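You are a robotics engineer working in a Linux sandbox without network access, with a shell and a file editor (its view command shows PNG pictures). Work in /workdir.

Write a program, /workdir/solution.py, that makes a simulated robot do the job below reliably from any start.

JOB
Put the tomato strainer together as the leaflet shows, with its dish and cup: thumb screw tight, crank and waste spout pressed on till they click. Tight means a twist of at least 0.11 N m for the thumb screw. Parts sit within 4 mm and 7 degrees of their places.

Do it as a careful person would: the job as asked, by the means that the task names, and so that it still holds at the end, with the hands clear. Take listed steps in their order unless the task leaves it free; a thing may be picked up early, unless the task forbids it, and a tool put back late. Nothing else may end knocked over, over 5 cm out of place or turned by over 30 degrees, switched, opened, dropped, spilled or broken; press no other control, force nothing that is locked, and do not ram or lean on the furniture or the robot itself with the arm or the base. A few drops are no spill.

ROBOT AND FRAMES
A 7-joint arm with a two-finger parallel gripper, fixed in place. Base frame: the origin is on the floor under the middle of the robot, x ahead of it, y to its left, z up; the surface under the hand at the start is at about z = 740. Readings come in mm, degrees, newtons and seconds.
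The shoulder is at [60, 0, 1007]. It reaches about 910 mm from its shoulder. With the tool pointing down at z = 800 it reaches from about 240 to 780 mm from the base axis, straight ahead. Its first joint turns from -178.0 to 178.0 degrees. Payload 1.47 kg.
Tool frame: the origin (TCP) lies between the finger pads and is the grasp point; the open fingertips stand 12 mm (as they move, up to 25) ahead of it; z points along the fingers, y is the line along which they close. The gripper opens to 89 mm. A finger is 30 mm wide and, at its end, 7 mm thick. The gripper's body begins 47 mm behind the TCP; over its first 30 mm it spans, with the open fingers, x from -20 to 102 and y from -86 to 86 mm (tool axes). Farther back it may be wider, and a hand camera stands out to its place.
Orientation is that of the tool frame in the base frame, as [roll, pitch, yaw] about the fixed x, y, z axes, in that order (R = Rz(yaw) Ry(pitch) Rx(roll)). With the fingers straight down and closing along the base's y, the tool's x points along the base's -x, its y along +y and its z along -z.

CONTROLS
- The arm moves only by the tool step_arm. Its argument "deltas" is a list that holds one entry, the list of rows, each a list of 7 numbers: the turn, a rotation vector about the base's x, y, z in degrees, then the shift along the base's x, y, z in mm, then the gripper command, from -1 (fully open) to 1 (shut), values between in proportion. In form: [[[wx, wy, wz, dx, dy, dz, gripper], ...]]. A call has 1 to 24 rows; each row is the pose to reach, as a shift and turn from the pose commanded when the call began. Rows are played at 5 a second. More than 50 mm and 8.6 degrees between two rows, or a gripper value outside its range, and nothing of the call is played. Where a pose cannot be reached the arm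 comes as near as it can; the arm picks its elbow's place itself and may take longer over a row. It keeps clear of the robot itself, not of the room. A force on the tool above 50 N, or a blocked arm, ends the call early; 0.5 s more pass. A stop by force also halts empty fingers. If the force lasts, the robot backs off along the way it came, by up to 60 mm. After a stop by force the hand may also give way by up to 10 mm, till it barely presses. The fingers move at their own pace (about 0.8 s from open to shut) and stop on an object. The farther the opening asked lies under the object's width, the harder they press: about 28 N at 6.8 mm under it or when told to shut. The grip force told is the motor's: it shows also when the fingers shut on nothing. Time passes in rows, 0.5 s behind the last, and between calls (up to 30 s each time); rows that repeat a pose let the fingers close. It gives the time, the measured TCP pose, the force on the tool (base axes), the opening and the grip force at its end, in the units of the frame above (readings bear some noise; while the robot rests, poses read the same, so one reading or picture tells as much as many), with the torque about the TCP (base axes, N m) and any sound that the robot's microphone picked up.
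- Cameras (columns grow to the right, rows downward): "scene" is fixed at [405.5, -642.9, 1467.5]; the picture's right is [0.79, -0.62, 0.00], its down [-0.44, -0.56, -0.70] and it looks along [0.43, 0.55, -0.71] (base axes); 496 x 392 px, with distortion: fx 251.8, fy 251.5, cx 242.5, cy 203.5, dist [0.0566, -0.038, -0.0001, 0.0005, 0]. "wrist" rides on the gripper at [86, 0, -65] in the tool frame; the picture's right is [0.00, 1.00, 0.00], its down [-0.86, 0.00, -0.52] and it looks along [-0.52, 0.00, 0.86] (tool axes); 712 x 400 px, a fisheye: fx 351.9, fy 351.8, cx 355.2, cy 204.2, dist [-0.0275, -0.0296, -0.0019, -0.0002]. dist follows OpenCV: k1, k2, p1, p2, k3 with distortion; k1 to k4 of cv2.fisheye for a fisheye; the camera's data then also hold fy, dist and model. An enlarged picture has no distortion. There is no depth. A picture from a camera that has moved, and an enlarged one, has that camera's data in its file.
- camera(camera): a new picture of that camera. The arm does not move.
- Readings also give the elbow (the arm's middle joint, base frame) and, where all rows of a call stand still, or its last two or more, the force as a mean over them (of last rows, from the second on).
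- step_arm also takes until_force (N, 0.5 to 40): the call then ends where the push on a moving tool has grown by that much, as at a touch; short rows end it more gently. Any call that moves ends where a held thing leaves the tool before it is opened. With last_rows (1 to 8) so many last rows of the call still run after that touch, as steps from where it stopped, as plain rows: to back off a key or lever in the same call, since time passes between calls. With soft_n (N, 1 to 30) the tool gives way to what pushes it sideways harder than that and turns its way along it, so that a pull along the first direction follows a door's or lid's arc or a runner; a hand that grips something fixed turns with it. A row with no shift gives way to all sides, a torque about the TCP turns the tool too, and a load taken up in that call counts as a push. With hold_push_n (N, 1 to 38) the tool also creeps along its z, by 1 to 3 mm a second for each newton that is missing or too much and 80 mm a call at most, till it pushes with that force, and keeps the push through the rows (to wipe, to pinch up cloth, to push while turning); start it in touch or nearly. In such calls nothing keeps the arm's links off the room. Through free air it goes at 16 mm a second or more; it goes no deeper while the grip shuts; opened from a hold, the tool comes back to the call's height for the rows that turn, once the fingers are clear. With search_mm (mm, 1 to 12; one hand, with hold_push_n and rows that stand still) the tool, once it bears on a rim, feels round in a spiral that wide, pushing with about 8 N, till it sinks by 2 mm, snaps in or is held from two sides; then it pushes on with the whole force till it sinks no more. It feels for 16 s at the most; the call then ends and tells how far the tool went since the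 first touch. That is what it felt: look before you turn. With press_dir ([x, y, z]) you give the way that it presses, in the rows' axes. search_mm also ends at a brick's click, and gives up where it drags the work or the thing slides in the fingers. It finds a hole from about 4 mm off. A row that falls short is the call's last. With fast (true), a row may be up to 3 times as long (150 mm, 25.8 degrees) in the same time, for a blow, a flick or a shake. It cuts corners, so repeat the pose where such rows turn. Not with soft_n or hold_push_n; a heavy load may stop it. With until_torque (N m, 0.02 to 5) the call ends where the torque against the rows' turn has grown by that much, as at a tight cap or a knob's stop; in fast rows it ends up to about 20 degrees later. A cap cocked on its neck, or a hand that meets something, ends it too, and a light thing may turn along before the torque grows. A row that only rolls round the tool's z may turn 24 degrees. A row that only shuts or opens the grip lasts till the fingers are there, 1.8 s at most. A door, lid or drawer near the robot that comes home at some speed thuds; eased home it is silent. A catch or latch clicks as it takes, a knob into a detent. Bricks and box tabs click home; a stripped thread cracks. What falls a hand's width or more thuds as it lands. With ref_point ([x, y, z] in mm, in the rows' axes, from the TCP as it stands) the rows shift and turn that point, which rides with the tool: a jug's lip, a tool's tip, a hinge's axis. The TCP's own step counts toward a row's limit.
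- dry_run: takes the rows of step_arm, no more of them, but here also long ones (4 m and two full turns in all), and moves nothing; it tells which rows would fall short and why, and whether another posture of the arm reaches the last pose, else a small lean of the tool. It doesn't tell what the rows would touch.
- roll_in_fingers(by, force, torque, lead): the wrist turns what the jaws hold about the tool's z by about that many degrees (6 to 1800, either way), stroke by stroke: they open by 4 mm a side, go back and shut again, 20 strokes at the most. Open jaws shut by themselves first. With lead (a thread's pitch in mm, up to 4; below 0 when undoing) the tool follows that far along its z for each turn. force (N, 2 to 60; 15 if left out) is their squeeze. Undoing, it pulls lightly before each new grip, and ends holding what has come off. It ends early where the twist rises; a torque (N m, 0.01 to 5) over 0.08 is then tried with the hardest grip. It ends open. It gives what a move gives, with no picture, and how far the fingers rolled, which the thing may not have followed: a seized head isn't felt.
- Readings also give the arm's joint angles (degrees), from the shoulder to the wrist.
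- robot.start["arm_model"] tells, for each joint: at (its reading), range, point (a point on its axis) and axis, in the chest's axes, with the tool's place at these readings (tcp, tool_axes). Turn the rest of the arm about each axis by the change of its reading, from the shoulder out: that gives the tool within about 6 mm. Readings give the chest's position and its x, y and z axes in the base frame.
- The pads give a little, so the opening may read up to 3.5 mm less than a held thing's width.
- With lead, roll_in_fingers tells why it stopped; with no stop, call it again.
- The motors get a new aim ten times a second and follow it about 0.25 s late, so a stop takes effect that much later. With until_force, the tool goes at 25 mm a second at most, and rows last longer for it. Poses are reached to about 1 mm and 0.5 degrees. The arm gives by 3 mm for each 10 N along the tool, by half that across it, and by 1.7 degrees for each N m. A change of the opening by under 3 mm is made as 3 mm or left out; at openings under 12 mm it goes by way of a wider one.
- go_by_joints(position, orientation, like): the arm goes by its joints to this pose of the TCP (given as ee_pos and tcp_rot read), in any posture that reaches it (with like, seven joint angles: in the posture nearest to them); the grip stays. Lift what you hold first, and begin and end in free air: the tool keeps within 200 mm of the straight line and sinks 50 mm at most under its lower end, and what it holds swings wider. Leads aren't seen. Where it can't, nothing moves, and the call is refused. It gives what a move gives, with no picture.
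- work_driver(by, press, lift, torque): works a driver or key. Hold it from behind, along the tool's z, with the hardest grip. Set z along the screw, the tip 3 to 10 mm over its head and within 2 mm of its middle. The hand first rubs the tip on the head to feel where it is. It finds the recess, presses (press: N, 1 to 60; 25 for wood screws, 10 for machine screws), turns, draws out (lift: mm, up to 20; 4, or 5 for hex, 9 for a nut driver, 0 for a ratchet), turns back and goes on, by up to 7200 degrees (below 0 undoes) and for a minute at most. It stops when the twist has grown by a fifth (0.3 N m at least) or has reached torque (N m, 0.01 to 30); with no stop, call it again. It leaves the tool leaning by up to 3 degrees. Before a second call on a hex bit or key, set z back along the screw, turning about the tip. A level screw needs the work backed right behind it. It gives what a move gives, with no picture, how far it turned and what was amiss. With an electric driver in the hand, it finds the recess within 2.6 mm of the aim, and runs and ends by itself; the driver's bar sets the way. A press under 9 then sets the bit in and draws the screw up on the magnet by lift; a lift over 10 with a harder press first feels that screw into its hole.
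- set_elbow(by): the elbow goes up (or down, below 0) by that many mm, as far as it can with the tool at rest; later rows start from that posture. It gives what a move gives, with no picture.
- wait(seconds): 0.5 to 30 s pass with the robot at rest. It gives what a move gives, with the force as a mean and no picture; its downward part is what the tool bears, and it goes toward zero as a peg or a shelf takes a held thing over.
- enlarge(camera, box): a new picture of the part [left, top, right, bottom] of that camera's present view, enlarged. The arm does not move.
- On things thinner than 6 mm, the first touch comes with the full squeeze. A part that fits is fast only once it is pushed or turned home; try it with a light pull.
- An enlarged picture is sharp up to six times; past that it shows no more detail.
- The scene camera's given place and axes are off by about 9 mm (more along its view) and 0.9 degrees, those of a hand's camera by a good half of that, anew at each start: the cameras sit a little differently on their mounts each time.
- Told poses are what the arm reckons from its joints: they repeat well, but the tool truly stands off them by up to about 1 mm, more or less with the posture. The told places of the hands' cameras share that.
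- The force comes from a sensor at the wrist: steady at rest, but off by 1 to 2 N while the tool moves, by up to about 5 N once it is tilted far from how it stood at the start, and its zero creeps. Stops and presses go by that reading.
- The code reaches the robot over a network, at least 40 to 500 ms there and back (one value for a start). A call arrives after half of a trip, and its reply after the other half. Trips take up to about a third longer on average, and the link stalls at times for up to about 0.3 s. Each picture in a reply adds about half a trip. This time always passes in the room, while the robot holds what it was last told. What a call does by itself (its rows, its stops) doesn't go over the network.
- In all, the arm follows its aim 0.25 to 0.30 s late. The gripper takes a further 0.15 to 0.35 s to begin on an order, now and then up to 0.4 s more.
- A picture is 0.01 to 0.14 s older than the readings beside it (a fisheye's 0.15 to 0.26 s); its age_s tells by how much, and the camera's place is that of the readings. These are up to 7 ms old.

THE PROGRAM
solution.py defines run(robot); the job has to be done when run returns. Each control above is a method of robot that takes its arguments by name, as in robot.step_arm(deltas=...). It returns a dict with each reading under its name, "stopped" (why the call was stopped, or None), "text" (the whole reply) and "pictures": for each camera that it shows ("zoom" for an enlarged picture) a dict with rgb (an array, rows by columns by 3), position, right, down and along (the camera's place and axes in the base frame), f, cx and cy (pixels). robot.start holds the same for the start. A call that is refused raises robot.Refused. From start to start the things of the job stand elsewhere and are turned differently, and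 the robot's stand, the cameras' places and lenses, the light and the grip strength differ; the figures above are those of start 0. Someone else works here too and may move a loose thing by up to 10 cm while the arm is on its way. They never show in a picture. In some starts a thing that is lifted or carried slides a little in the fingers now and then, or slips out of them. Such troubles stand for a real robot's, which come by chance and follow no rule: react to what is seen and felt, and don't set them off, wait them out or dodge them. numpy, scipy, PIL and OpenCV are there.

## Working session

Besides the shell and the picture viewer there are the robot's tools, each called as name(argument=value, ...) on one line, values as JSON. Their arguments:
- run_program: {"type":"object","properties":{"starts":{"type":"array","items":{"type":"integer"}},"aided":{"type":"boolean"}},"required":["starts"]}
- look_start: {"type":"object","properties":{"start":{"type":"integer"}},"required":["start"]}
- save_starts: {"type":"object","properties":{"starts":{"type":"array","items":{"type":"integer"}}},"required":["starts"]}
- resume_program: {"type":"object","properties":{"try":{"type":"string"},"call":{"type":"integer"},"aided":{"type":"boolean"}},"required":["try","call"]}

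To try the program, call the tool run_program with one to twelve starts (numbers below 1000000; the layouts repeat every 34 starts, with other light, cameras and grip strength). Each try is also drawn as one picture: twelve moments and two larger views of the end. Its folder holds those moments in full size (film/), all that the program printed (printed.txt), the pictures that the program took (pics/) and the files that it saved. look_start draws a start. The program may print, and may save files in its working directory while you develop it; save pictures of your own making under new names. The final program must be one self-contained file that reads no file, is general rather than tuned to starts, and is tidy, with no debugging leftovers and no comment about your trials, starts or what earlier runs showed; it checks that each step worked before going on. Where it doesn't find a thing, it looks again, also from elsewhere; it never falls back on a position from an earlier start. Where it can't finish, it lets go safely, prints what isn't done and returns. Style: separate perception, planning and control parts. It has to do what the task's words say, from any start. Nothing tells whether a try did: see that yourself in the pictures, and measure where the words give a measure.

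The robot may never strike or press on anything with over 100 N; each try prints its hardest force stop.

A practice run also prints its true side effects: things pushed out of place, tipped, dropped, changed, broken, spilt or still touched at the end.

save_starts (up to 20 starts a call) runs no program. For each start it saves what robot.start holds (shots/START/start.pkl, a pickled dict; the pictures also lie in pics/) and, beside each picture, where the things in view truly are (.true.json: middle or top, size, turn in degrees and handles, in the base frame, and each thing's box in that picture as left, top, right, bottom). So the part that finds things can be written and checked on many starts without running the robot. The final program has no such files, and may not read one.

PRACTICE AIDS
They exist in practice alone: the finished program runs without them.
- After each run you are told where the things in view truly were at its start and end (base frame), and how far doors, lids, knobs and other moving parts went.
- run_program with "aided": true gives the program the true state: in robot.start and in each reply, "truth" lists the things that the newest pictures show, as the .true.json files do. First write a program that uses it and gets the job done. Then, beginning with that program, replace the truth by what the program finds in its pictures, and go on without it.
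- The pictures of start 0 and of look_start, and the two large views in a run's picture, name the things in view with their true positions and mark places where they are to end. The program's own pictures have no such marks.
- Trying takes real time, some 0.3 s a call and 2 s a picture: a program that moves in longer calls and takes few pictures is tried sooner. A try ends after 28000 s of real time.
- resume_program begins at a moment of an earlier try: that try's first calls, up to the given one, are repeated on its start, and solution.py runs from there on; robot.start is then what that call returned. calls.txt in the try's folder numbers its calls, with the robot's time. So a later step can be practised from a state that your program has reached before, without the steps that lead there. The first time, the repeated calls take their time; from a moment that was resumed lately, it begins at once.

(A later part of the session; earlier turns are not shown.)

```bash
cd /workdir && cat src/60_job*
```

```text
# =============================================================================
# Control: handling the parts
# =============================================================================

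class Fitter:
    """Takes parts up and fits them."""
    # Sideways shifts (mm) for the tries at a seat.
    NUDGES = ((0, 0), (0, 0), (1.3, 0), (-1.3, 0), (0, 1.3), (0, -1.3))

    def __init__(self, robot):
        self.arm, self.room = Arm(robot), Room()
        self.scout = Scout(self.arm, self.room)
        self.planner = self.scout.planner
        self.grip = None
        self.clicked = set()

    def home(self, name, stand=None):
        """Where a part belongs.  The spout follows the screen, which hangs a little in the barrel."""
        places = self.room.places
        home = places['stand'] @ SEATS[name].home
        if name == 'spout':
            home = places['screen'] @ pose(Z * apply(inverse(places['screen']), home[:3, 3])[2])
        return home if stand is None else stand @ inverse(places['stand']) @ home

    def way_out(self, name):
        return self.room.places['stand'][:3, :3] @ SEATS[name].out

    def offsets(self, name, T):
        """How far a pose stands out of the part's seat, how far to its side, and its tilt from it."""
        home, out = self.home(name), self.way_out(name)
        shift = apply(T, SEATS[name].borne) - apply(home, SEATS[name].borne)
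        tilt = angle_between(T[:3, 2], home[:3, 2])
        if name == 'dish':
            tilt = max(tilt, min(angle_between(T[:3, 0], side * home[:3, 0]) for side in (1, -1)))
        return shift @ out, norm(shift - (shift @ out) * out), tilt

    def is_on_its_way(self, name, T):
        """Whether a part at T is in its seat's mouth, so that it can only move along the way in."""
        out, aside, tilt = self.offsets(name, T)
        return abs(SEATS[name].out[2]) < 0.5 and out < SEATS[name].lead - 8 and aside < 8 and tilt < 12

    def find(self, name, last):
        """Looks for a lost part.  One that was last on its way in may have stayed there, or gone home."""
        out, aside, _ = self.offsets(name, last)
        self.scout.search(name, last, [last, self.home(name)] if aside < 15 and out < SEATS[name].lead + 5 else [])

    def take(self, name):
        """Grips a part, and lifts it unless it is in its seat's mouth."""
        arm, room = self.arm, self.room
        self.planner.seat_costs.clear()
        tool = None
        for _ in range(4):
            previous = tool
            _, plan = self.planner.grasp(name, room.places[name], self.home(name), near=previous)
            if plan is None:
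                loose = [other for other in room.places if other in SEATS and other != name and not self.is_home(other)]
                other = self.planner.hindrance(name, self.home(name), loose)
                if other:
                    raise Hemmed(name, other)
                raise Missing(f'there is no way to grip the {name}', room.places[name])
            grip, tool = plan
            if previous is not None and is_near(tool, previous, 20, 20):
                break
            arm.opening = grip.opening
            self.scout.go(grip.drawn_back(tool, HOVER))
            self.scout.inspect(name)
        arm.opening, close = grip.opening, grip.drawn_back(tool, 8)
        arm.settle(grip.drawn_back(tool, HOVER - 15))
        arm.follow(path_through([arm.tool, close], 5) + path_through([close, tool], 2), until_force=4)
        if is_near(arm.tool, tool, 3.5, 5):
            arm.grip(grip.squeeze)
        if not arm.is_holding or abs(arm.gap - grip.width) > 6:
            arm.grip(grip.opening)
            arm.move(grip.drawn_back(arm.tool, HOVER), stride=20)
            self.planner.failed_grasps.append(tool)
            raise Missing(f'the fingers missed the {name}', room.places[name])
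        place = room.places.pop(name)
        room.load = name, shifted(inverse(arm.tool) @ place, -Y * (inverse(arm.tool) @ tool)[1, 3])
        self.grip = grip
        if not self.is_on_its_way(name, place):
            self.clicked.discard(name)
            arm.move(grip.drawn_back(arm.tool, 30 if arm.tool[2, 3] < CRADLE or name not in CRADLED else 45), stride=12)

    def let_go(self):
        """Opens the fingers and takes them away upwards."""
        name, held = self.room.load
        self.room.places[name], self.room.load = self.arm.tool @ held, None
        self.arm.grip(self.grip.release)
        self.arm.shift(Z * HOVER, stride=15)

    def lay_aside(self):
        """Puts the held part on the table, so that it can be gripped in a better way."""
        name, held = self.room.load
        tool = self.planner.laying(name, held, self.arm.tool[:3, 3], self.home(name), self.grip.opening)
        self.scout.go(None if tool is None else shifted(tool, Z * 40))
        self.arm.move(shifted(tool, Z * 12), stride=4, until_force=3)
        self.arm.move(shifted(tool, -Z * 6), stride=1.2, until_force=2.5)
        self.scout.check_load()
        self.let_go()
        self.room.places[name] = on_table(name, self.room.places[name])

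    def seating(self, name, stand=None, near=None):
        return self.planner.seating(name, self.room.load[1], self.home(name, stand), self.grip.release, near,
                                    least=0.3, bend=34)[1]

    def insert(self, name):
        """Brings the held part to its seat and pushes it home.  Returns whether it got there."""
        arm, scout, seat, out = self.arm, self.scout, SEATS[name], self.way_out(name)
        quality = scout.inspect_load()
        if self.is_on_its_way(name, arm.tool @ self.room.load[1]):
            if self.push_on(name):
                return True
            self.back_out(name)
            arm.shift(above(out))
        tool = self.seating(name)
        if tool is None or not quality or self.grip.makeshift:
            return False
        scout.go(shifted(tool, out * seat.lead + above(out)))
        stand = scout.stand_from_here(apply(self.home(name), seat.borne))
        across_way = axes_from(out, stand[:3, 1])[:, :2]
        for nudge in self.NUDGES:
            for _ in range(3):
                tool = self.seating(name, stand, near=tool)
                if tool is not None:
                    arm.settle(shifted(tool, out * seat.lead))
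                    held = self.room.load[1]
                    quality = scout.inspect_load()
                if tool is None or not quality:
                    arm.shift(above(out))
                    return False
                if is_near(held, self.room.load[1], 3, 3):
                    break
            tool = shifted(tool @ held @ inverse(self.room.load[1]), across_way @ nudge)
            if self.push_home(name, tool, seat.lead):
                return True
            met_nothing = (arm.tool - tool)[:3, 3] @ out < 1
            self.back_out(name)
            if met_nothing:
                break
        arm.shift(above(out))
        return False

    def back_out(self, name):
        """Draws the held part out of its seat's mouth.  After a firm push, that takes more than one move."""
        for _ in range(4):
            self.scout.check_load()
            left = SEATS[name].lead - self.offsets(name, self.arm.tool @ self.room.load[1])[0]
            if left > 1.5:
                self.arm.shift(self.way_out(name) * left, stride=5, until_force=20)

    def push_on(self, name, turn=0.0):
        """Pushes a held part that is on its way in home from where it is, turned about that way."""
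        tool = self.seating(name, near=self.arm.tool)
        if tool is None or turn_between(tool, self.arm.tool) > 20:
            return False
        lead = max(self.offsets(name, self.arm.tool @ self.room.load[1])[0], 2)
        return self.push_home(name, turned(tool, self.way_out(name) * turn, self.home(name)[:3, 3]), lead)

    def push_home(self, name, tool, lead):
        """Goes the last lead mm to the tool pose, gently.  Returns whether the part is home, with its click."""
        arm, seat, out = self.arm, SEATS[name], self.way_out(name)
        rows = path_through([arm.tool, shifted(tool, out * lead)], 2, 2)
        for end, stride in seat.legs[1:]:
            if end < lead:
                rows += path_through([rows[-1], shifted(tool, out * end)], stride)
        self.push(name, rows, until_force=seat.push)
        if (arm.tool - tool)[:3, 3] @ out > (6 if seat.snaps else 2.2):
            return False
        for _ in range(4):
            if self.lacks_click(name) and arm.force @ out < 22:
                self.push(name, path_through([arm.tool, shifted(arm.tool, -out * 3)], 1), until_force=12)
        return not self.lacks_click(name)

    def push(self, name, rows, until_force):
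        """Moves the held part, and listens for its click."""
        self.arm.heard = ''
        self.arm.follow(rows, until_force=until_force)
        if self.arm.heard_click:
            self.clicked.add(name)
        self.scout.check_load()

    def lacks_click(self, name):
        return SEATS[name].snaps and name not in self.clicked

    def is_home(self, name):
        """Whether a part is in its seat.  One that has clicked on hangs from what it sits on, and may sag."""
        out, aside, tilt = self.offsets(name, self.room.places[name])
        if name in ('dish', 'cup') and out > 1 and tilt > 2.2:
            return False  # it stands on one of the ribs round its place
        return np.hypot(max(out, 0) if name == 'screw' else out, aside) < (6 if SEATS[name].snaps else 3) and tilt < 6

    def look_at_seat(self, name, lean):
        """A picture of a part at the stand, taken from the robot's side."""
        distance = 150 + 1.3 * SHAPES[name].radius
        self.scout.face(self.room.centre(name), distance, heading(self.room.places['stand'][:3, 1]), lean)
        return self.scout.picture_of(name)

    def measure(self, name, views):
        """Notes the place of a part at the stand."""
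        quality, T = sight_seated(name, self.room.places[name], views)
        if quality > Scout.AGREED:
            self.room.places[name] = T
        return quality > Scout.AGREED

    def is_seated(self, name):
        """Looks at a part from here, if in doubt also from other sides, and tells whether it is in its seat."""
        views = [self.scout.picture_of(name)] if self.scout.sees(name) else []
        seen = False
        for lean in (65, 20, None):
            seen = bool(views) and self.measure(name, views)
            if seen and self.is_home(name):
                return True
            if lean:
                views.append(self.look_at_seat(name, lean))
        if not seen:
            raise Missing(f'the {name} has not stayed in its place', self.room.places[name])
        return False

    def droop(self):
        return self.offsets('screen', self.room.places['screen'])[2]

    def measure_screen(self):
        self.measure('screen', [self.look_at_seat('screen', lean) for lean in (75, 20)])

    def set_screen(self, name):
        """Puts the screen in, and turns it till it hardly droops: only then does the thumb screw meet its groove."""
        if not self.place(name):
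            return False
        if self.droop() > SCREEN_DROOP - 0.1:
            self.measure_screen()
        came_loose = 'screw' in self.room.places and self.is_home('screw')
        for turns in range(5):
            if self.droop() < SCREEN_DROOP and (turns or not came_loose):
                break
            self.take(name)
            self.scout.inspect_load()
            self.push_on(name, SCREEN_TURN)
            self.let_go()
            self.measure_screen()
        return self.is_home(name)

    def tighten_screw(self, name):
        """Screws in the thumb screw that stands in its boss.  Returns whether it is tight."""
        if not self.place(name):
            return False
        arm, scout, home = self.arm, self.scout, self.home('screw')
        start = self.room.places['screw'][2, 3]
        tool = pose((*home[:2, 3], start + 27 + fingertip(24.5)), tool_axes(heading(home[:3, 3])))
        arm.opening = 40
        scout.go(shifted(tool, Z * 40))
        tool = shifted(tool, (self.home('screw', scout.stand_from_here(home[:3, 3])) - home)[:3, 3] * (1, 1, 0))
        arm.settle(shifted(tool, Z * 25))
        arm.move(tool, stride=3, until_force=4)
        stopped = 'the fingers do not get round it'
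        if is_near(arm.tool, tool, 3, 3):
            for degrees in (1440, 1080, 720):
                stopped = arm.roll(degrees, SCREW_TWIST, SCREW_PITCH)
                if stopped:
                    break
        arm.grip(40)
        arm.shift(Z * HOVER)
        self.room.places['screw'] = shifted(home, -Z * SCREW_TRAVEL)
        if not self.measure('screw', [self.look_at_seat('screw', lean) for lean in (75, 40)]):
            raise Missing('the thumb screw is not in its boss', home)
        return 'twist' in (stopped or '') and self.offsets('screw', self.room.places['screw'])[0] < 1.7 - SCREW_TRAVEL

    def hang_crank(self, name):
        """Sets the crank hanging straight down, by closing the fingers loosely round its handle."""
        arm, home = self.arm, self.home(name)
        if angle_between(self.room.places[name][:3, 0], home[:3, 0]) < 2:
            return True
        tool = self.planner.straightening(home)
        if tool is not None:
            arm.opening = 60
            self.scout.go(shifted(tool, Z * 90))
            arm.move(tool, stride=5, until_force=4)
            if is_near(arm.tool, tool, 4, 4):
                arm.grip(24)
                arm.grip(50)
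            arm.shift(Z * 90)
        self.measure(name, [self.look_at_seat(name, 40)])
        return angle_between(self.room.places[name][:3, 0], home[:3, 0]) < 6

    def press_crank(self):
        arm, out = self.arm, self.way_out('crank')
        tool = self.planner.pressing(apply(self.home('crank'), Z * 25), out)
        arm.opening = 0
        self.scout.go(None if tool is None else shifted(tool, Z * HOVER))
        arm.move(tool, stride=6, until_force=4)
        if is_near(arm.tool, tool, 4, 4):
            arm.shift(-out * 27, stride=1, until_force=4)
            arm.move(tool, stride=4)
        arm.shift(Z * HOVER)

    def turn_spout(self):
        """Turns the spout a little, and the screen with it."""
        self.take('spout')
        self.arm.move(turned(self.arm.tool, self.way_out('spout') * SCREEN_TURN, self.home('spout')[:3, 3]),
                      stride=0.7, until_force=12)
        self.let_go()

    def level_spout(self, name):
        """The screen droops again when the spout is pressed on.  A light push on the crank's hub raises both.

        They stay up if the screen catches on the thumb screw, which depends on how it is turned.
        """
        level = apply(self.room.places['stand'] @ SEATS[name].home, SHAPES[name].centre)
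        for turns in range(5):
            if turns:
                self.turn_spout()
            self.press_crank()
            self.measure(name, [self.look_at_seat(name, lean) for lean in (75, 20)])
            if norm(self.room.centre(name) - level) < SPOUT_SAG + 0.2 * turns:
                return True
        return False

    def place(self, name):
        """Gets a part into its seat from wherever it is.  Returns whether it is there."""
        if not self.room.load:
            if self.is_home(name) and not self.lacks_click(name):
                return True
            if name == 'spout':
                self.measure_screen()
            self.take(name)
        if not self.insert(name):
            self.lay_aside()
            return False
        self.let_go()
        if name == 'crank':
            self.arm.rest(10)
            self.room.places[name] = pose(self.room.places[name][:3, 3], self.home(name)[:3, :3])
        return self.is_seated(name)

    def fit(self, name):
        return {'screen': self.set_screen, 'screw': self.tighten_screw}.get(name, self.place)(name)

    def keep(self, name):
        """Sees to it that a part which was in its seat still is."""
        return (not self.room.load and self.is_home(name) and self.is_seated(name)) or self.fit(name)

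    def clear_away(self, name):
        """Moves a part out of the way of the work.  Returns whether it is."""
        if not self.room.load:
            self.take(name)
        self.scout.inspect_load()
        self.lay_aside()
        self.scout.inspect(name)
        return not self.room.is_in_the_way(name)


# =============================================================================
# The job
# =============================================================================

class Job:
    # What has to be in its place for a part to go on.
    BEARERS = {'bushing': ('screen',), 'crank': ('screen', 'bushing'), 'spout': ('screen',), 'plunger': ('hopper',)}

    def __init__(self, robot):
        self.fitter = Fitter(robot)
        self.arm, self.room, self.scout = self.fitter.arm, self.fitter.room, self.fitter.scout
        self.done = []
        self.has_slipped = False

    def persist(self, action, name, tries=8):
        """Does something with a part, trying again after mishaps.  Returns whether it is done."""
        fitter, last, vain_searches = self.fitter, self.room.places['stand'], 0
        for _ in range(tries):
            try:
                if name not in self.room.places and not self.room.load:
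                    fitter.find(name, last)
                if action(name):
                    return True
                if action == fitter.fit:
                    self.look_again_at(self.BEARERS.get(name, ()))
            except (Mishap, self.arm.robot.Refused) as mishap:
                print(f'Trouble with the {name}: {mishap}.')
                self.has_slipped |= isinstance(mishap, Slipped)
                vain_searches += isinstance(mishap, Lost)
                if isinstance(mishap, Missing):
                    self.room.places.pop(name, None)
                    last = mishap.last
                if isinstance(mishap, Hemmed) and action != fitter.clear_away:
                    fitter.planner.kept_free.append(self.room.centre(name))
                    self.persist(fitter.clear_away, mishap.other)
            if vain_searches > 1 or (self.room.load and self.room.load[0] != name):
                break
        return False

    def look_again_at(self, names):
        for name in names:
            if name in self.done and not self.room.load and not self.persist(self.fitter.keep, name):
                self.done.remove(name)

    def work(self):
        """Goes through the leaflet's steps, till one fails that the next depend on."""
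        fitter = self.fitter
        finishing = {'crank': fitter.hang_crank, 'spout': fitter.level_spout}
        self.scout.survey()
        for name in SEATS:
            for other in ('plunger', 'hopper') if name in ('bushing', 'crank') else ():
                if self.room.is_in_the_way(other) and not self.room.load:
                    self.persist(fitter.clear_away, other)
            if self.room.load or not self.persist(fitter.fit, name):
                return
            if name not in finishing or self.persist(finishing[name], name, tries=3):
                self.done.append(name)
                print(f'The {name} is in its place.')
            if self.has_slipped:
                self.has_slipped = False
                self.look_again_at(other for other in ('dish', 'cup') if other != name)

    def empty_hand(self):
        if self.room.load:
            self.fitter.lay_aside()

    def withdraw(self):
        """Takes the hand clear; what it still holds is first set down right under it."""
        if self.room.load:
            self.arm.shift(-Z * (self.arm.tool[2, 3] - TABLE), stride=4, until_force=3)
            self.fitter.let_go()
        self.arm.opening = FULL_OPENING
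        self.scout.overlook((480, 0), 420)


def run(robot):
    job = Job(robot)
    for part in (job.work, job.empty_hand, job.withdraw):
        try:
            part()
        except Exception as error:  # whatever has gone wrong, the hand is still to be emptied and taken clear
            print(f'Stopped: {error}.')
    left = [name for name in SEATS if name not in job.done]
    print('Not done: ' + ', '.join(left) + '.' if left else 'The strainer is put together.')
```

```bash
cd /workdir && cat src/00_head.py src/18_steps.py src/20_view.py
```

```text
"""Puts the tomato strainer together as its leaflet shows.

Order of work: dish, cup, auger, screen, thumb screw, bushing, crank, spout,
hopper, plunger.  Lengths are in mm, angles in degrees, poses are 4x4 matrices
in the robot's base frame.

Parts of this file: geometry, models, perception, planning, control, the job.
"""
from collections import Counter
from contextlib import contextmanager, suppress
from functools import lru_cache
from itertools import product
from operator import itemgetter

import cv2
import numpy as np
from scipy.ndimage import gaussian_filter1d
from scipy.sparse.csgraph import dijkstra
from scipy.spatial.transform import Rotation


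# =============================================================================
# Geometry
# =============================================================================

X, Y, Z = np.eye(3)


def unit(v):
    v = np.asarray(v, float)
    return v / np.maximum(np.linalg.norm(v, axis=-1, keepdims=True), 1e-12)


def norm(v):
    return float(np.linalg.norm(v))


def rot(vector):
    """Rotation matrix of a rotation vector in degrees."""
    return Rotation.from_rotvec(np.array(vector, float), degrees=True).as_matrix()


def rotvec(matrix):
    return Rotation.from_matrix(matrix).as_rotvec(degrees=True)


def roll_pitch_yaw(matrix):
    yaw = heading(matrix[:, 0])
    pitch = float(np.degrees(np.arctan2(-matrix[2, 0], np.hypot(*matrix[:2, 0]))))
    return [heading((rot(Y * -pitch) @ rot(Z * -yaw) @ matrix)[1:, 1]), pitch, yaw]


def pose(position=(0, 0, 0), axes=None):
    T = np.eye(4)
    T[:3, 3] = position
    if axes is not None:
        T[:3, :3] = axes
    return T


def inverse(T):
    return pose(-T[:3, :3].T @ T[:3, 3], T[:3, :3].T)


def apply(T, points):
    return np.asarray(points, float) @ T[:3, :3].T + T[:3, 3]


def shifted(T, shift):
    return pose(T[:3, 3] + shift, T[:3, :3])


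def turned(T, vector, about):
    """T turned by a rotation vector about the given point."""
    R = rot(vector)
    return pose(np.asarray(about) - R @ about, R) @ T


def axes_from(z, x):
    """Axes with the given z, and with x as near as can be to the given one."""
    z = unit(z)
    y = unit(np.cross(z, x))
    return np.column_stack([np.cross(y, z), y, z])


def bearing(degrees):
    """Level unit vector with that heading."""
    return rot(Z * degrees)[:, 0]


def heading(v):
    return float(np.degrees(np.arctan2(v[1], v[0])))


def angle_between(a, b):
    return float(np.degrees(np.arccos(np.clip(unit(a) @ unit(b), -1, 1))))


def shortest_turn(a, b):
    """Rotation vector that takes direction a to direction b."""
    return unit(np.cross(a, b)) * angle_between(a, b)


def turn_between(A, B):
    """The angle between two poses' axes."""
    return float(np.degrees(np.arccos(np.clip((np.trace(A[:3, :3].T @ B[:3, :3]) - 1) / 2, -1, 1))))


def is_near(A, B, distance, angle):
    return norm((A - B)[:3, 3]) <= distance and turn_between(A, B) <= angle


def wrapped(degrees):
    return (degrees + 180) % 360 - 180


# =============================================================================
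# Models: how the parts are held, and where they go
# =============================================================================

class Grip:
    """The tool's pose in a part's frame, with the fingers closed on a point of it.

    The fingers close along one direction and reach past the point along another (approach); pitch
    swings the hand about the first, and the point then lies to the leading corner of the pads, by
    aside at the most.  squeeze is the opening asked for when holding, and slack how much wider than
    the part the fingers come.  A makeshift grip serves only to lay the part out anew.  The hand comes
    and goes upright, or if aslant, along its fingers.
    """
    HALF_PAD = 15.0

    def __init__(self, point, closing, approach, width, reach, pitch, cost, slack,
                 squeeze=0, aside=15, makeshift=False, aslant=False):
        self.approach, self.width, self.squeeze = approach, width, squeeze
        self.makeshift, self.aslant = makeshift, aslant
        self.opening, self.release = width + slack, width + min(slack, 14)
        self.cost = cost + 0.25 * abs(pitch) + 5 * (20 - slack)
        z = rot(closing * pitch) @ approach
        x = np.cross(closing, z)
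        aside = np.clip(self.HALF_PAD - 0.7 * reach, 0, aside) * min(abs(pitch) / 30, 1)
        depth = (reach - (self.HALF_PAD - aside) * abs(x @ approach)) / (z @ approach)
        self.tool = pose(point + z * (depth - fingertip(width)) - x * aside * np.sign(x @ approach), axes_from(z, x))

    def drawn_back(self, tool, far):
        return shifted(tool, far * (-tool[:3, 2] if self.aslant else Z))


def grips(point, closing, approach, width, reach, pitches, costs=(0, 0), **more):
    """Grips for some pitches, with the camera on the one side and on the other."""
    return [Grip(np.array(point, float), side * closing, approach, width, reach, side * pitch, cost, slack, **more)
            for slack in (20, 9) for pitch in pitches for side, cost in zip((1, -1), costs)]


def across(station, width, reach, pitches, costs=(0, 0), **more):
    """Grips across a round part.  A pitch swings the hand to its +z; the first cost is for the camera there."""
    return grips((0, 0, station), Y, -X, width, reach, [-pitch for pitch in pitches], costs, **more)


def from_end(station, end, width, reach, pitches, cost=0, **more):
    """Grips across a round part from its +z or -z end."""
    return grips((0, 0, station), Y, -end * Z, width, reach, pitches, (cost, cost), **more)


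def last_resort(width, *points, turns=(90,)):
    """Shallow grips from many sides, round axes along z through the points, for a part that lies in a corner."""
    return [grip for point, turn in product(points, turns) for approach in (bearing(turn + 90), Z, -Z)
            for grip in grips(point, bearing(turn), approach, width, 4.5, (0, 20, -20, 40, -40), (60, 60),
                              squeeze=width - 5, makeshift=True, aslant=True)]


GRIPS = {
    'dish': (grips((0, 52, 32), Y, -Z, 3.8, 14, (0, 20, -20, 40, -40))
             + grips((43, 0, 32), X, -Z, 3.8, 14, (0, 20, -20, 40, -40), (5, 5))),
    'cup': (from_end(47, 1, 55, 18, (0, 20, 40, 55)) + across(30, 53, 14, (0, 30, -30, -50), (40, 40))
            + from_end(10, -1, 51, 10, (30, 50), 40)),
    'auger': (across(170, 30, 12, (0, 20, 35), (0, 60)) + across(170, 30, 12, (-25, 50), (50, 70))
              + across(95, 37, 12, (0, 30, -30), makeshift=True)
              + across(25, 10, 6, (0, -30), (60, 60), makeshift=True)),
    'screen': (across(62, 38, 10, (0, 20, 35), (0, 60)) + across(80, 34, 10, (0, 45, 60, -30), (50, 70))
               + across(15, 49.5, 10, (0, -30, -50), makeshift=True) + last_resort(26, Z * 102)),
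    'screw': (across(31, 24.5, 10, (45, 30, 22, 15), (70, 0))
              + across(31, 24.5, 10, (0, -12, -22, -32, -45, -60), (20, 0))
              + grips((0, 0, 19), Z, -X, 38, 10, (0, 22, -22, 30, -30, 40, -40), makeshift=True)
              + across(3, 5.6, 6, (0, -20, -35), (30, 30), makeshift=True)
              + from_end(28, -1, 24.5, 8, (55, 62), aside=7, makeshift=True) + last_resort(24.5, Z * 31)),
    'bushing': (across(27.5, 31, 4.5, (0,), (0, 60), squeeze=28.5)
                + from_end(16, 1, 31, 5.5, (60, 45, 30), 30, squeeze=28.5)
                + across(15, 31, 9, (0, 30, -30, -45, -60), squeeze=27, makeshift=True)
                + from_end(12, -1, 31, 7.5, (0, 30, 45, 55, 62), squeeze=27, aside=7, makeshift=True)
                + from_end(17, 1, 31, 12, (0, 30, 45), squeeze=27, makeshift=True) + last_resort(32, Z * 15)),
    'crank': (grips((35, 0, 21.6), Z, -Y, 6.7, 6.5, (0, 12, -12, 25, -25, 40, -40), (0, 25))
              + grips((68, 0, 48), X, -Y, 22, 7, (0, 30, -30), makeshift=True)
              + grips((0, 0, 1), X, -Y, 22, 7, (0,), (30, 30), makeshift=True)
              + grips((35, 0, 21.6), -Z, Y, 6.7, 6.5, (0, 12, -12, 25, -25, 40, -40), (0, 25))
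              + grips((68, 0, 48), X, Y, 22, 7, (0, 30, -30), makeshift=True)
              + grips((0, 0, 1), X, Y, 22, 7, (0,), (30, 30), makeshift=True)
              + last_resort(22, (68, 0, 58), Z * 8, turns=range(0, 360, 30))),
    'spout': (across(27, 36, 8, (0,), (0, 30)) + across(30, 36, 12, (25, 45, 60, -25, -45, -60), (10, 30))
              + last_resort(36, Z * 8, Z * 42)),
    'hopper': (grips((56, 0, 80), X, -Z, 5, 10, (0, 20, -20, 35, -35, 50, -50))
               + from_end(8, -1, 36, 6, (0, 56, 62, 68), aside=5, makeshift=True)),
    'plunger': (from_end(120, 1, 31.5, 12, (0, 20, 35, 50)) + across(120, 31.5, 11, (30, 0, -30), (20, 20))
                + across(70, 22, 8, (0, 30, -30, 50, -50), makeshift=True)
                + last_resort(27, Z * 8) + last_resort(31.5, Z * 121)),
}


class Seat:
    """A part's place in the stand's frame, and the way there.

    out: the direction from which it comes; legs: (distance from its place, mm a row), the first
    being where it is still free; push: the force (N) at which it is taken to have met something;
    borne: where along its z the seat bears it.
    """

    def __init__(self, home, out, legs, push, borne=15.0, snaps=False):
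        self.home, self.out, self.legs, self.push, self.snaps = home, out, legs, push, snaps
        self.lead, self.borne = legs[0][0], Z * borne


def on_axis(x, direction):
    return pose((x, 0, AXIS_HEIGHT), axes_from(direction, -Z))


# In the leaflet's order.
SEATS = {
    'dish': Seat(pose((124, 0, 14)), Z, ((45, 0), (10, 4), (-3, 1.5)), 4),
    'cup': Seat(pose((212, 0, 14)), Z, ((50, 0), (12, 4), (-3, 1.5)), 4),
    'auger': Seat(on_axis(-72, X), X, ((160, 0), (90, 5), (70, 2), (8, 5), (-4, 1.2)), 12, borne=110),
    'screen': Seat(on_axis(50, X), X, ((118, 0), (32, 5), (15, 1.2), (-5, 1.2)), 12),
    'screw': Seat(pose((BOSS_X, 0, BOSS_TOP - 10)), Z, ((45, 0), (15, 4), (-2, 0.8)), 8),
    'bushing': Seat(on_axis(-31, -X), -X, ((48, 0), (32, 1.5), (12, 3), (-3, 1)), 9),
    'crank': Seat(on_axis(-53, -X), -X, ((27, 0), (13, 1.5), (5, 2), (-4, 1)), 9, snaps=True),
    'spout': Seat(on_axis(149, X), X, ((22, 0), (-4, 1.2)), 12, snaps=True),
    'hopper': Seat(pose((0, 0, THROAT_TOP - 15)), Z, ((45, 0), (20, 4), (-3, 1.2)), 6),
    'plunger': Seat(pose((0, 0, THROAT_TOP - 17)), Z, ((115, 0), (34, 5), (20, 1.5), (7, 3), (-3, 1.2)), 5, borne=40),
}
SCREW_TRAVEL, SCREW_PITCH, SCREW_TWIST = 6.0, 1.0, 0.2
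SCREEN_DROOP, SCREEN_TURN, SPOUT_SAG = 2.5, 12.0, 3.0


# =============================================================================
# Perception: pictures, and fitting shapes to their edges
# =============================================================================

class View:
    """A picture of the hand's camera.  mount: the camera in the tool frame; covers: what may hide things."""

    def __init__(self, picture, tool, mount, covers=()):
        self.rgb = np.ascontiguousarray(picture['rgb'])
        self.camera = tool @ mount
        self.focal = np.array([picture['f'], picture.get('fy', picture['f'])])
        self.middle = np.array([picture['cx'], picture['cy']])
        self.fisheye = np.array(picture['dist']) if picture.get('model') == 'fisheye' else None
        self.tool = tool
        self.covers = list(covers)
        self.size = np.array(self.rgb.shape[1::-1])
        lab = cv2.cvtColor(self.rgb.astype(np.float32) / 255, cv2.COLOR_RGB2Lab)
        self.lab = cv2.GaussianBlur(lab * np.float32((1, 1.6, 1.6)), (0, 0), 0.7)

    def shrunk(self, times):
        """An enlarged picture with fewer pixels."""
        cx, cy = (self.middle + 0.5) / times - 0.5
        rgb = cv2.resize(self.rgb, None, fx=1 / times, fy=1 / times, interpolation=cv2.INTER_AREA)
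        picture = {'rgb': rgb, 'f': self.focal[0] / times, 'fy': self.focal[1] / times, 'cx': cx, 'cy': cy}
        return View(picture, self.tool, inverse(self.tool) @ self.camera, self.covers)

    @property
    def eye(self):
        return self.camera[:3, 3]

    def bend(self, angle):
        return angle * (1 + sum(k * angle ** (2 * i + 2) for i, k in enumerate(self.fisheye)))

    def project(self, points):
        c = apply(inverse(self.camera), np.atleast_2d(points))
        if self.fisheye is None:
            scale = 1 / np.maximum(c[:, 2], 1e-3)
        else:
            r = np.maximum(np.hypot(c[:, 0], c[:, 1]), 1e-9)
            angle = np.arctan2(r, c[:, 2])
            scale = np.where(angle < 1.3, self.bend(angle), angle) / r
        return self.middle + self.focal * c[:, :2] * scale[:, None]

    def rays(self, pixels):
        xy = (np.atleast_2d(pixels) - self.middle) / self.focal
        if self.fisheye is not None:
            angles = np.linspace(0, 1.3, 200)
            r = np.maximum(np.linalg.norm(xy, axis=1), 1e-9)
            xy = xy * (np.tan(np.interp(r, self.bend(angles), angles)) / r)[:, None]
        return unit(np.column_stack([xy, np.ones(len(xy))])) @ self.camera[:3, :3].T

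    def at_height(self, pixels, z):
        """Where the rays of the pixels meet the level z."""
        rays = self.rays(pixels)
        return self.eye + rays * ((z - self.eye[2]) / np.minimum(rays[:, 2], -1e-3))[:, None]

    def holds(self, pixels, margin=0):
        return np.all((pixels >= margin) & (pixels <= self.size - 1 - margin), axis=1)

    def scale_at(self, point):
        """Pixels to the mm."""
        return self.focal[0] / norm(point - self.eye)


class Matches:
    """The picture's edges that lie nearest to a shape's, within reach (mm)."""
    FAINT, CLEAR = 0.7, 3.0

    def __init__(self, view, shape, T, reach):
        self.view = view
        scale = view.scale_at(apply(T, shape.centre))
        points, tangents = shape.edges(T, view.eye, max(7 / scale, shape.radius / 50))
        pixels = view.project(points)
        along = view.project(points + 0.1 * tangents) - pixels
        keep = view.holds(pixels, 4) & (np.linalg.norm(along, axis=1) > 0.025 * scale)
        self.in_picture = int(keep.sum())
        for cover, place in view.covers:
            if cover is not shape:
                keep[keep] = ~cover.hides(place, points[keep], view.eye)
        self.points = apply(inverse(T), points[keep])
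        self.count = int(keep.sum())
        along = unit(along[keep])
        self.normals = along[:, ::-1] * (-1, 1)
        self.span = max(reach * scale, 2.0)
        self.targets, self.weights = pixels[keep], np.zeros(self.count)
        if self.count:
            self.search(along)

    def search(self, along):
        step = max(self.span / 20, 0.5)
        offsets = np.arange(-int(self.span / step) - 4, int(self.span / step) + 5) * step
        line = self.targets[:, None] + offsets[:, None] * self.normals[:, None]
        profile = np.mean([cv2.remap(self.view.lab, np.float32(line + k * along[:, None]), None, cv2.INTER_LINEAR,
                                     borderMode=cv2.BORDER_REPLICATE) for k in (-3, -1, 1, 3)], axis=0)
        slope = gaussian_filter1d(profile, 1.3, axis=1, order=1, mode='nearest')
        strength = np.linalg.norm(slope, axis=2) / min(step, 1.0)
        before, here, after = strength[:, :-2], strength[:, 1:-1], strength[:, 2:]
        peaks = (here >= before) & (here > after) & (here > self.FAINT) & (np.abs(offsets[1:-1]) <= self.span)
        score = peaks * np.sqrt(here) * np.exp(-(offsets[1:-1] / self.span) ** 2)
        pick = np.arange(self.count), score.argmax(1)
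        a, b, c = before[pick], here[pick], after[pick]
        found = offsets[1:-1][pick[1]] + step * np.clip(0.5 * (c - a) / np.maximum(2 * b - a - c, 1e-6), -1, 1)
        self.targets = self.targets + found[:, None] * self.normals
        self.weights = peaks[pick] * np.minimum(b / self.CLEAR, 1.0)

    def errors(self, T):
        return ((self.view.project(apply(T, self.points)) - self.targets) * self.normals).sum(1)

    def linearised(self, T):
        """Points, errors (pixels), the errors' gradients by the points, and robust weights."""
        points, errors = apply(T, self.points), self.errors(T)
        gradients = np.column_stack([(self.errors(shifted(T, 0.05 * axis)) - errors) / 0.05 for axis in (X, Y, Z)])
        return points, errors, gradients, self.weights / (1 + (errors / max(self.span / 5, 0.7)) ** 2) ** 1.5


def motion_columns(points, gradients, frame):
    """How errors change as the points shift along (mm) and turn about (degrees) a frame's axes."""
    turning = np.cross(points - frame[:3, 3], gradients) * np.pi / 180
    return np.hstack([gradients @ frame[:3, :3], turning @ frame[:3, :3]])


def motion(six):
    return pose(six[:3], rot(six[3:]))


EDGE_NOISE = 2.5  # pixels; generous, since the errors of neighbouring points go together


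def fit_pose(shape, guess, views, spread, frame=None, reaches=(4, 2, 1, 0.5)):
    """Refines a pose.  spread: how far the guess may be off along and about the frame's axes."""
    if frame is None:
        frame = pose(apply(guess, shape.centre))
    six, T = np.zeros(6), guess
    prior = np.diag(1 / np.square(spread))
    for reach in reaches:
        matches = [Matches(view, shape, T, reach) for view in views]
        for _ in range(4):
            H, g = prior.copy(), prior @ six
            for match in matches:
                points, errors, gradients, weights = match.linearised(T)
                J = motion_columns(points, gradients, frame @ pose(six[:3]))
                H += J.T @ (J * weights[:, None]) / EDGE_NOISE ** 2
                g += J.T @ (weights * errors) / EDGE_NOISE ** 2
            six = six - np.linalg.solve(H, g)
            T = frame @ motion(six) @ inverse(frame) @ guess
    return T


def agreement(shape, T, views):
    """Share of the shape's visible edges that the pictures show at their place; each may be shifted a little.

    An edge counts the more, the fewer others tell the same about the pose.  What is all but hidden counts little.
    """
    hits, columns, in_picture = [], [], 0
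    for view in views:
        here = T
        if len(views) > 1:
            here = fit_pose(shape, T, [view], (0.3, 0.3, 0.3, 0.01, 0.01, 0.01), reaches=(1.2, 0.6))
        match = Matches(view, shape, here, 2 * shape.exact_to)
        points, errors, gradients, _ = match.linearised(here)
        hits.append(match.weights * (np.abs(errors) < max(match.span / 2, 1.2)))
        columns.append(motion_columns(points, gradients, pose(apply(here, shape.centre))))
        in_picture += match.in_picture
    hits, J = np.concatenate(hits), np.vstack(columns)
    weights = (J @ np.linalg.inv(J.T @ J + np.eye(6)) * J).sum(1) + 6 / max(len(hits), 1)
    return hits @ weights / max(weights.sum(), 1) * min(len(hits) / max(0.2 * in_picture, 30), 1)


def fit_stand_and_mount(seen, mount, views):
    """Fits the stand's pose and the camera's seat on the hand to views, given where each view shows the stand."""
    spread = [50, 50, 0.6, 0.06, 0.06, 20] + [6, 6, 6, 1, 1, 1] + [0.35, 0.35, 0.35, 0.04, 0.04, 0.04] * len(views)
    prior, state = np.diag(1 / np.square(spread)), np.zeros(len(spread))
    T = stand = pose((*seen[0][:2, 3], TABLE), rot(Z * heading(seen[0][:3, 0])))
    for first in (True, False, False):
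        matches = [Matches(view, STAND, place if first else T, 0.8) for view, place in zip(views, seen)]
        for _ in range(3):
            H, g = prior.copy(), prior @ state
            for i, match in enumerate(matches):
                points, errors, gradients, weights = match.linearised(T)
                weights = match.weights if first else weights
                J = np.zeros((len(points), len(state)))
                J[:, :6] = motion_columns(points, gradients, T)
                J[:, 6:12] = J[:, 12 + 6 * i:18 + 6 * i] = -motion_columns(points, gradients, match.view.camera)
                H += J.T @ (J * weights[:, None]) / EDGE_NOISE ** 2
                g += J.T @ (weights * errors) / EDGE_NOISE ** 2
            state = state - np.linalg.solve(H, g)
            T, seat = stand @ motion(state[:6]), mount @ motion(state[6:12])
            for i, view in enumerate(views):
                view.camera = view.tool @ seat @ motion(state[12 + 6 * i:18 + 6 * i])
    return T, seat
```

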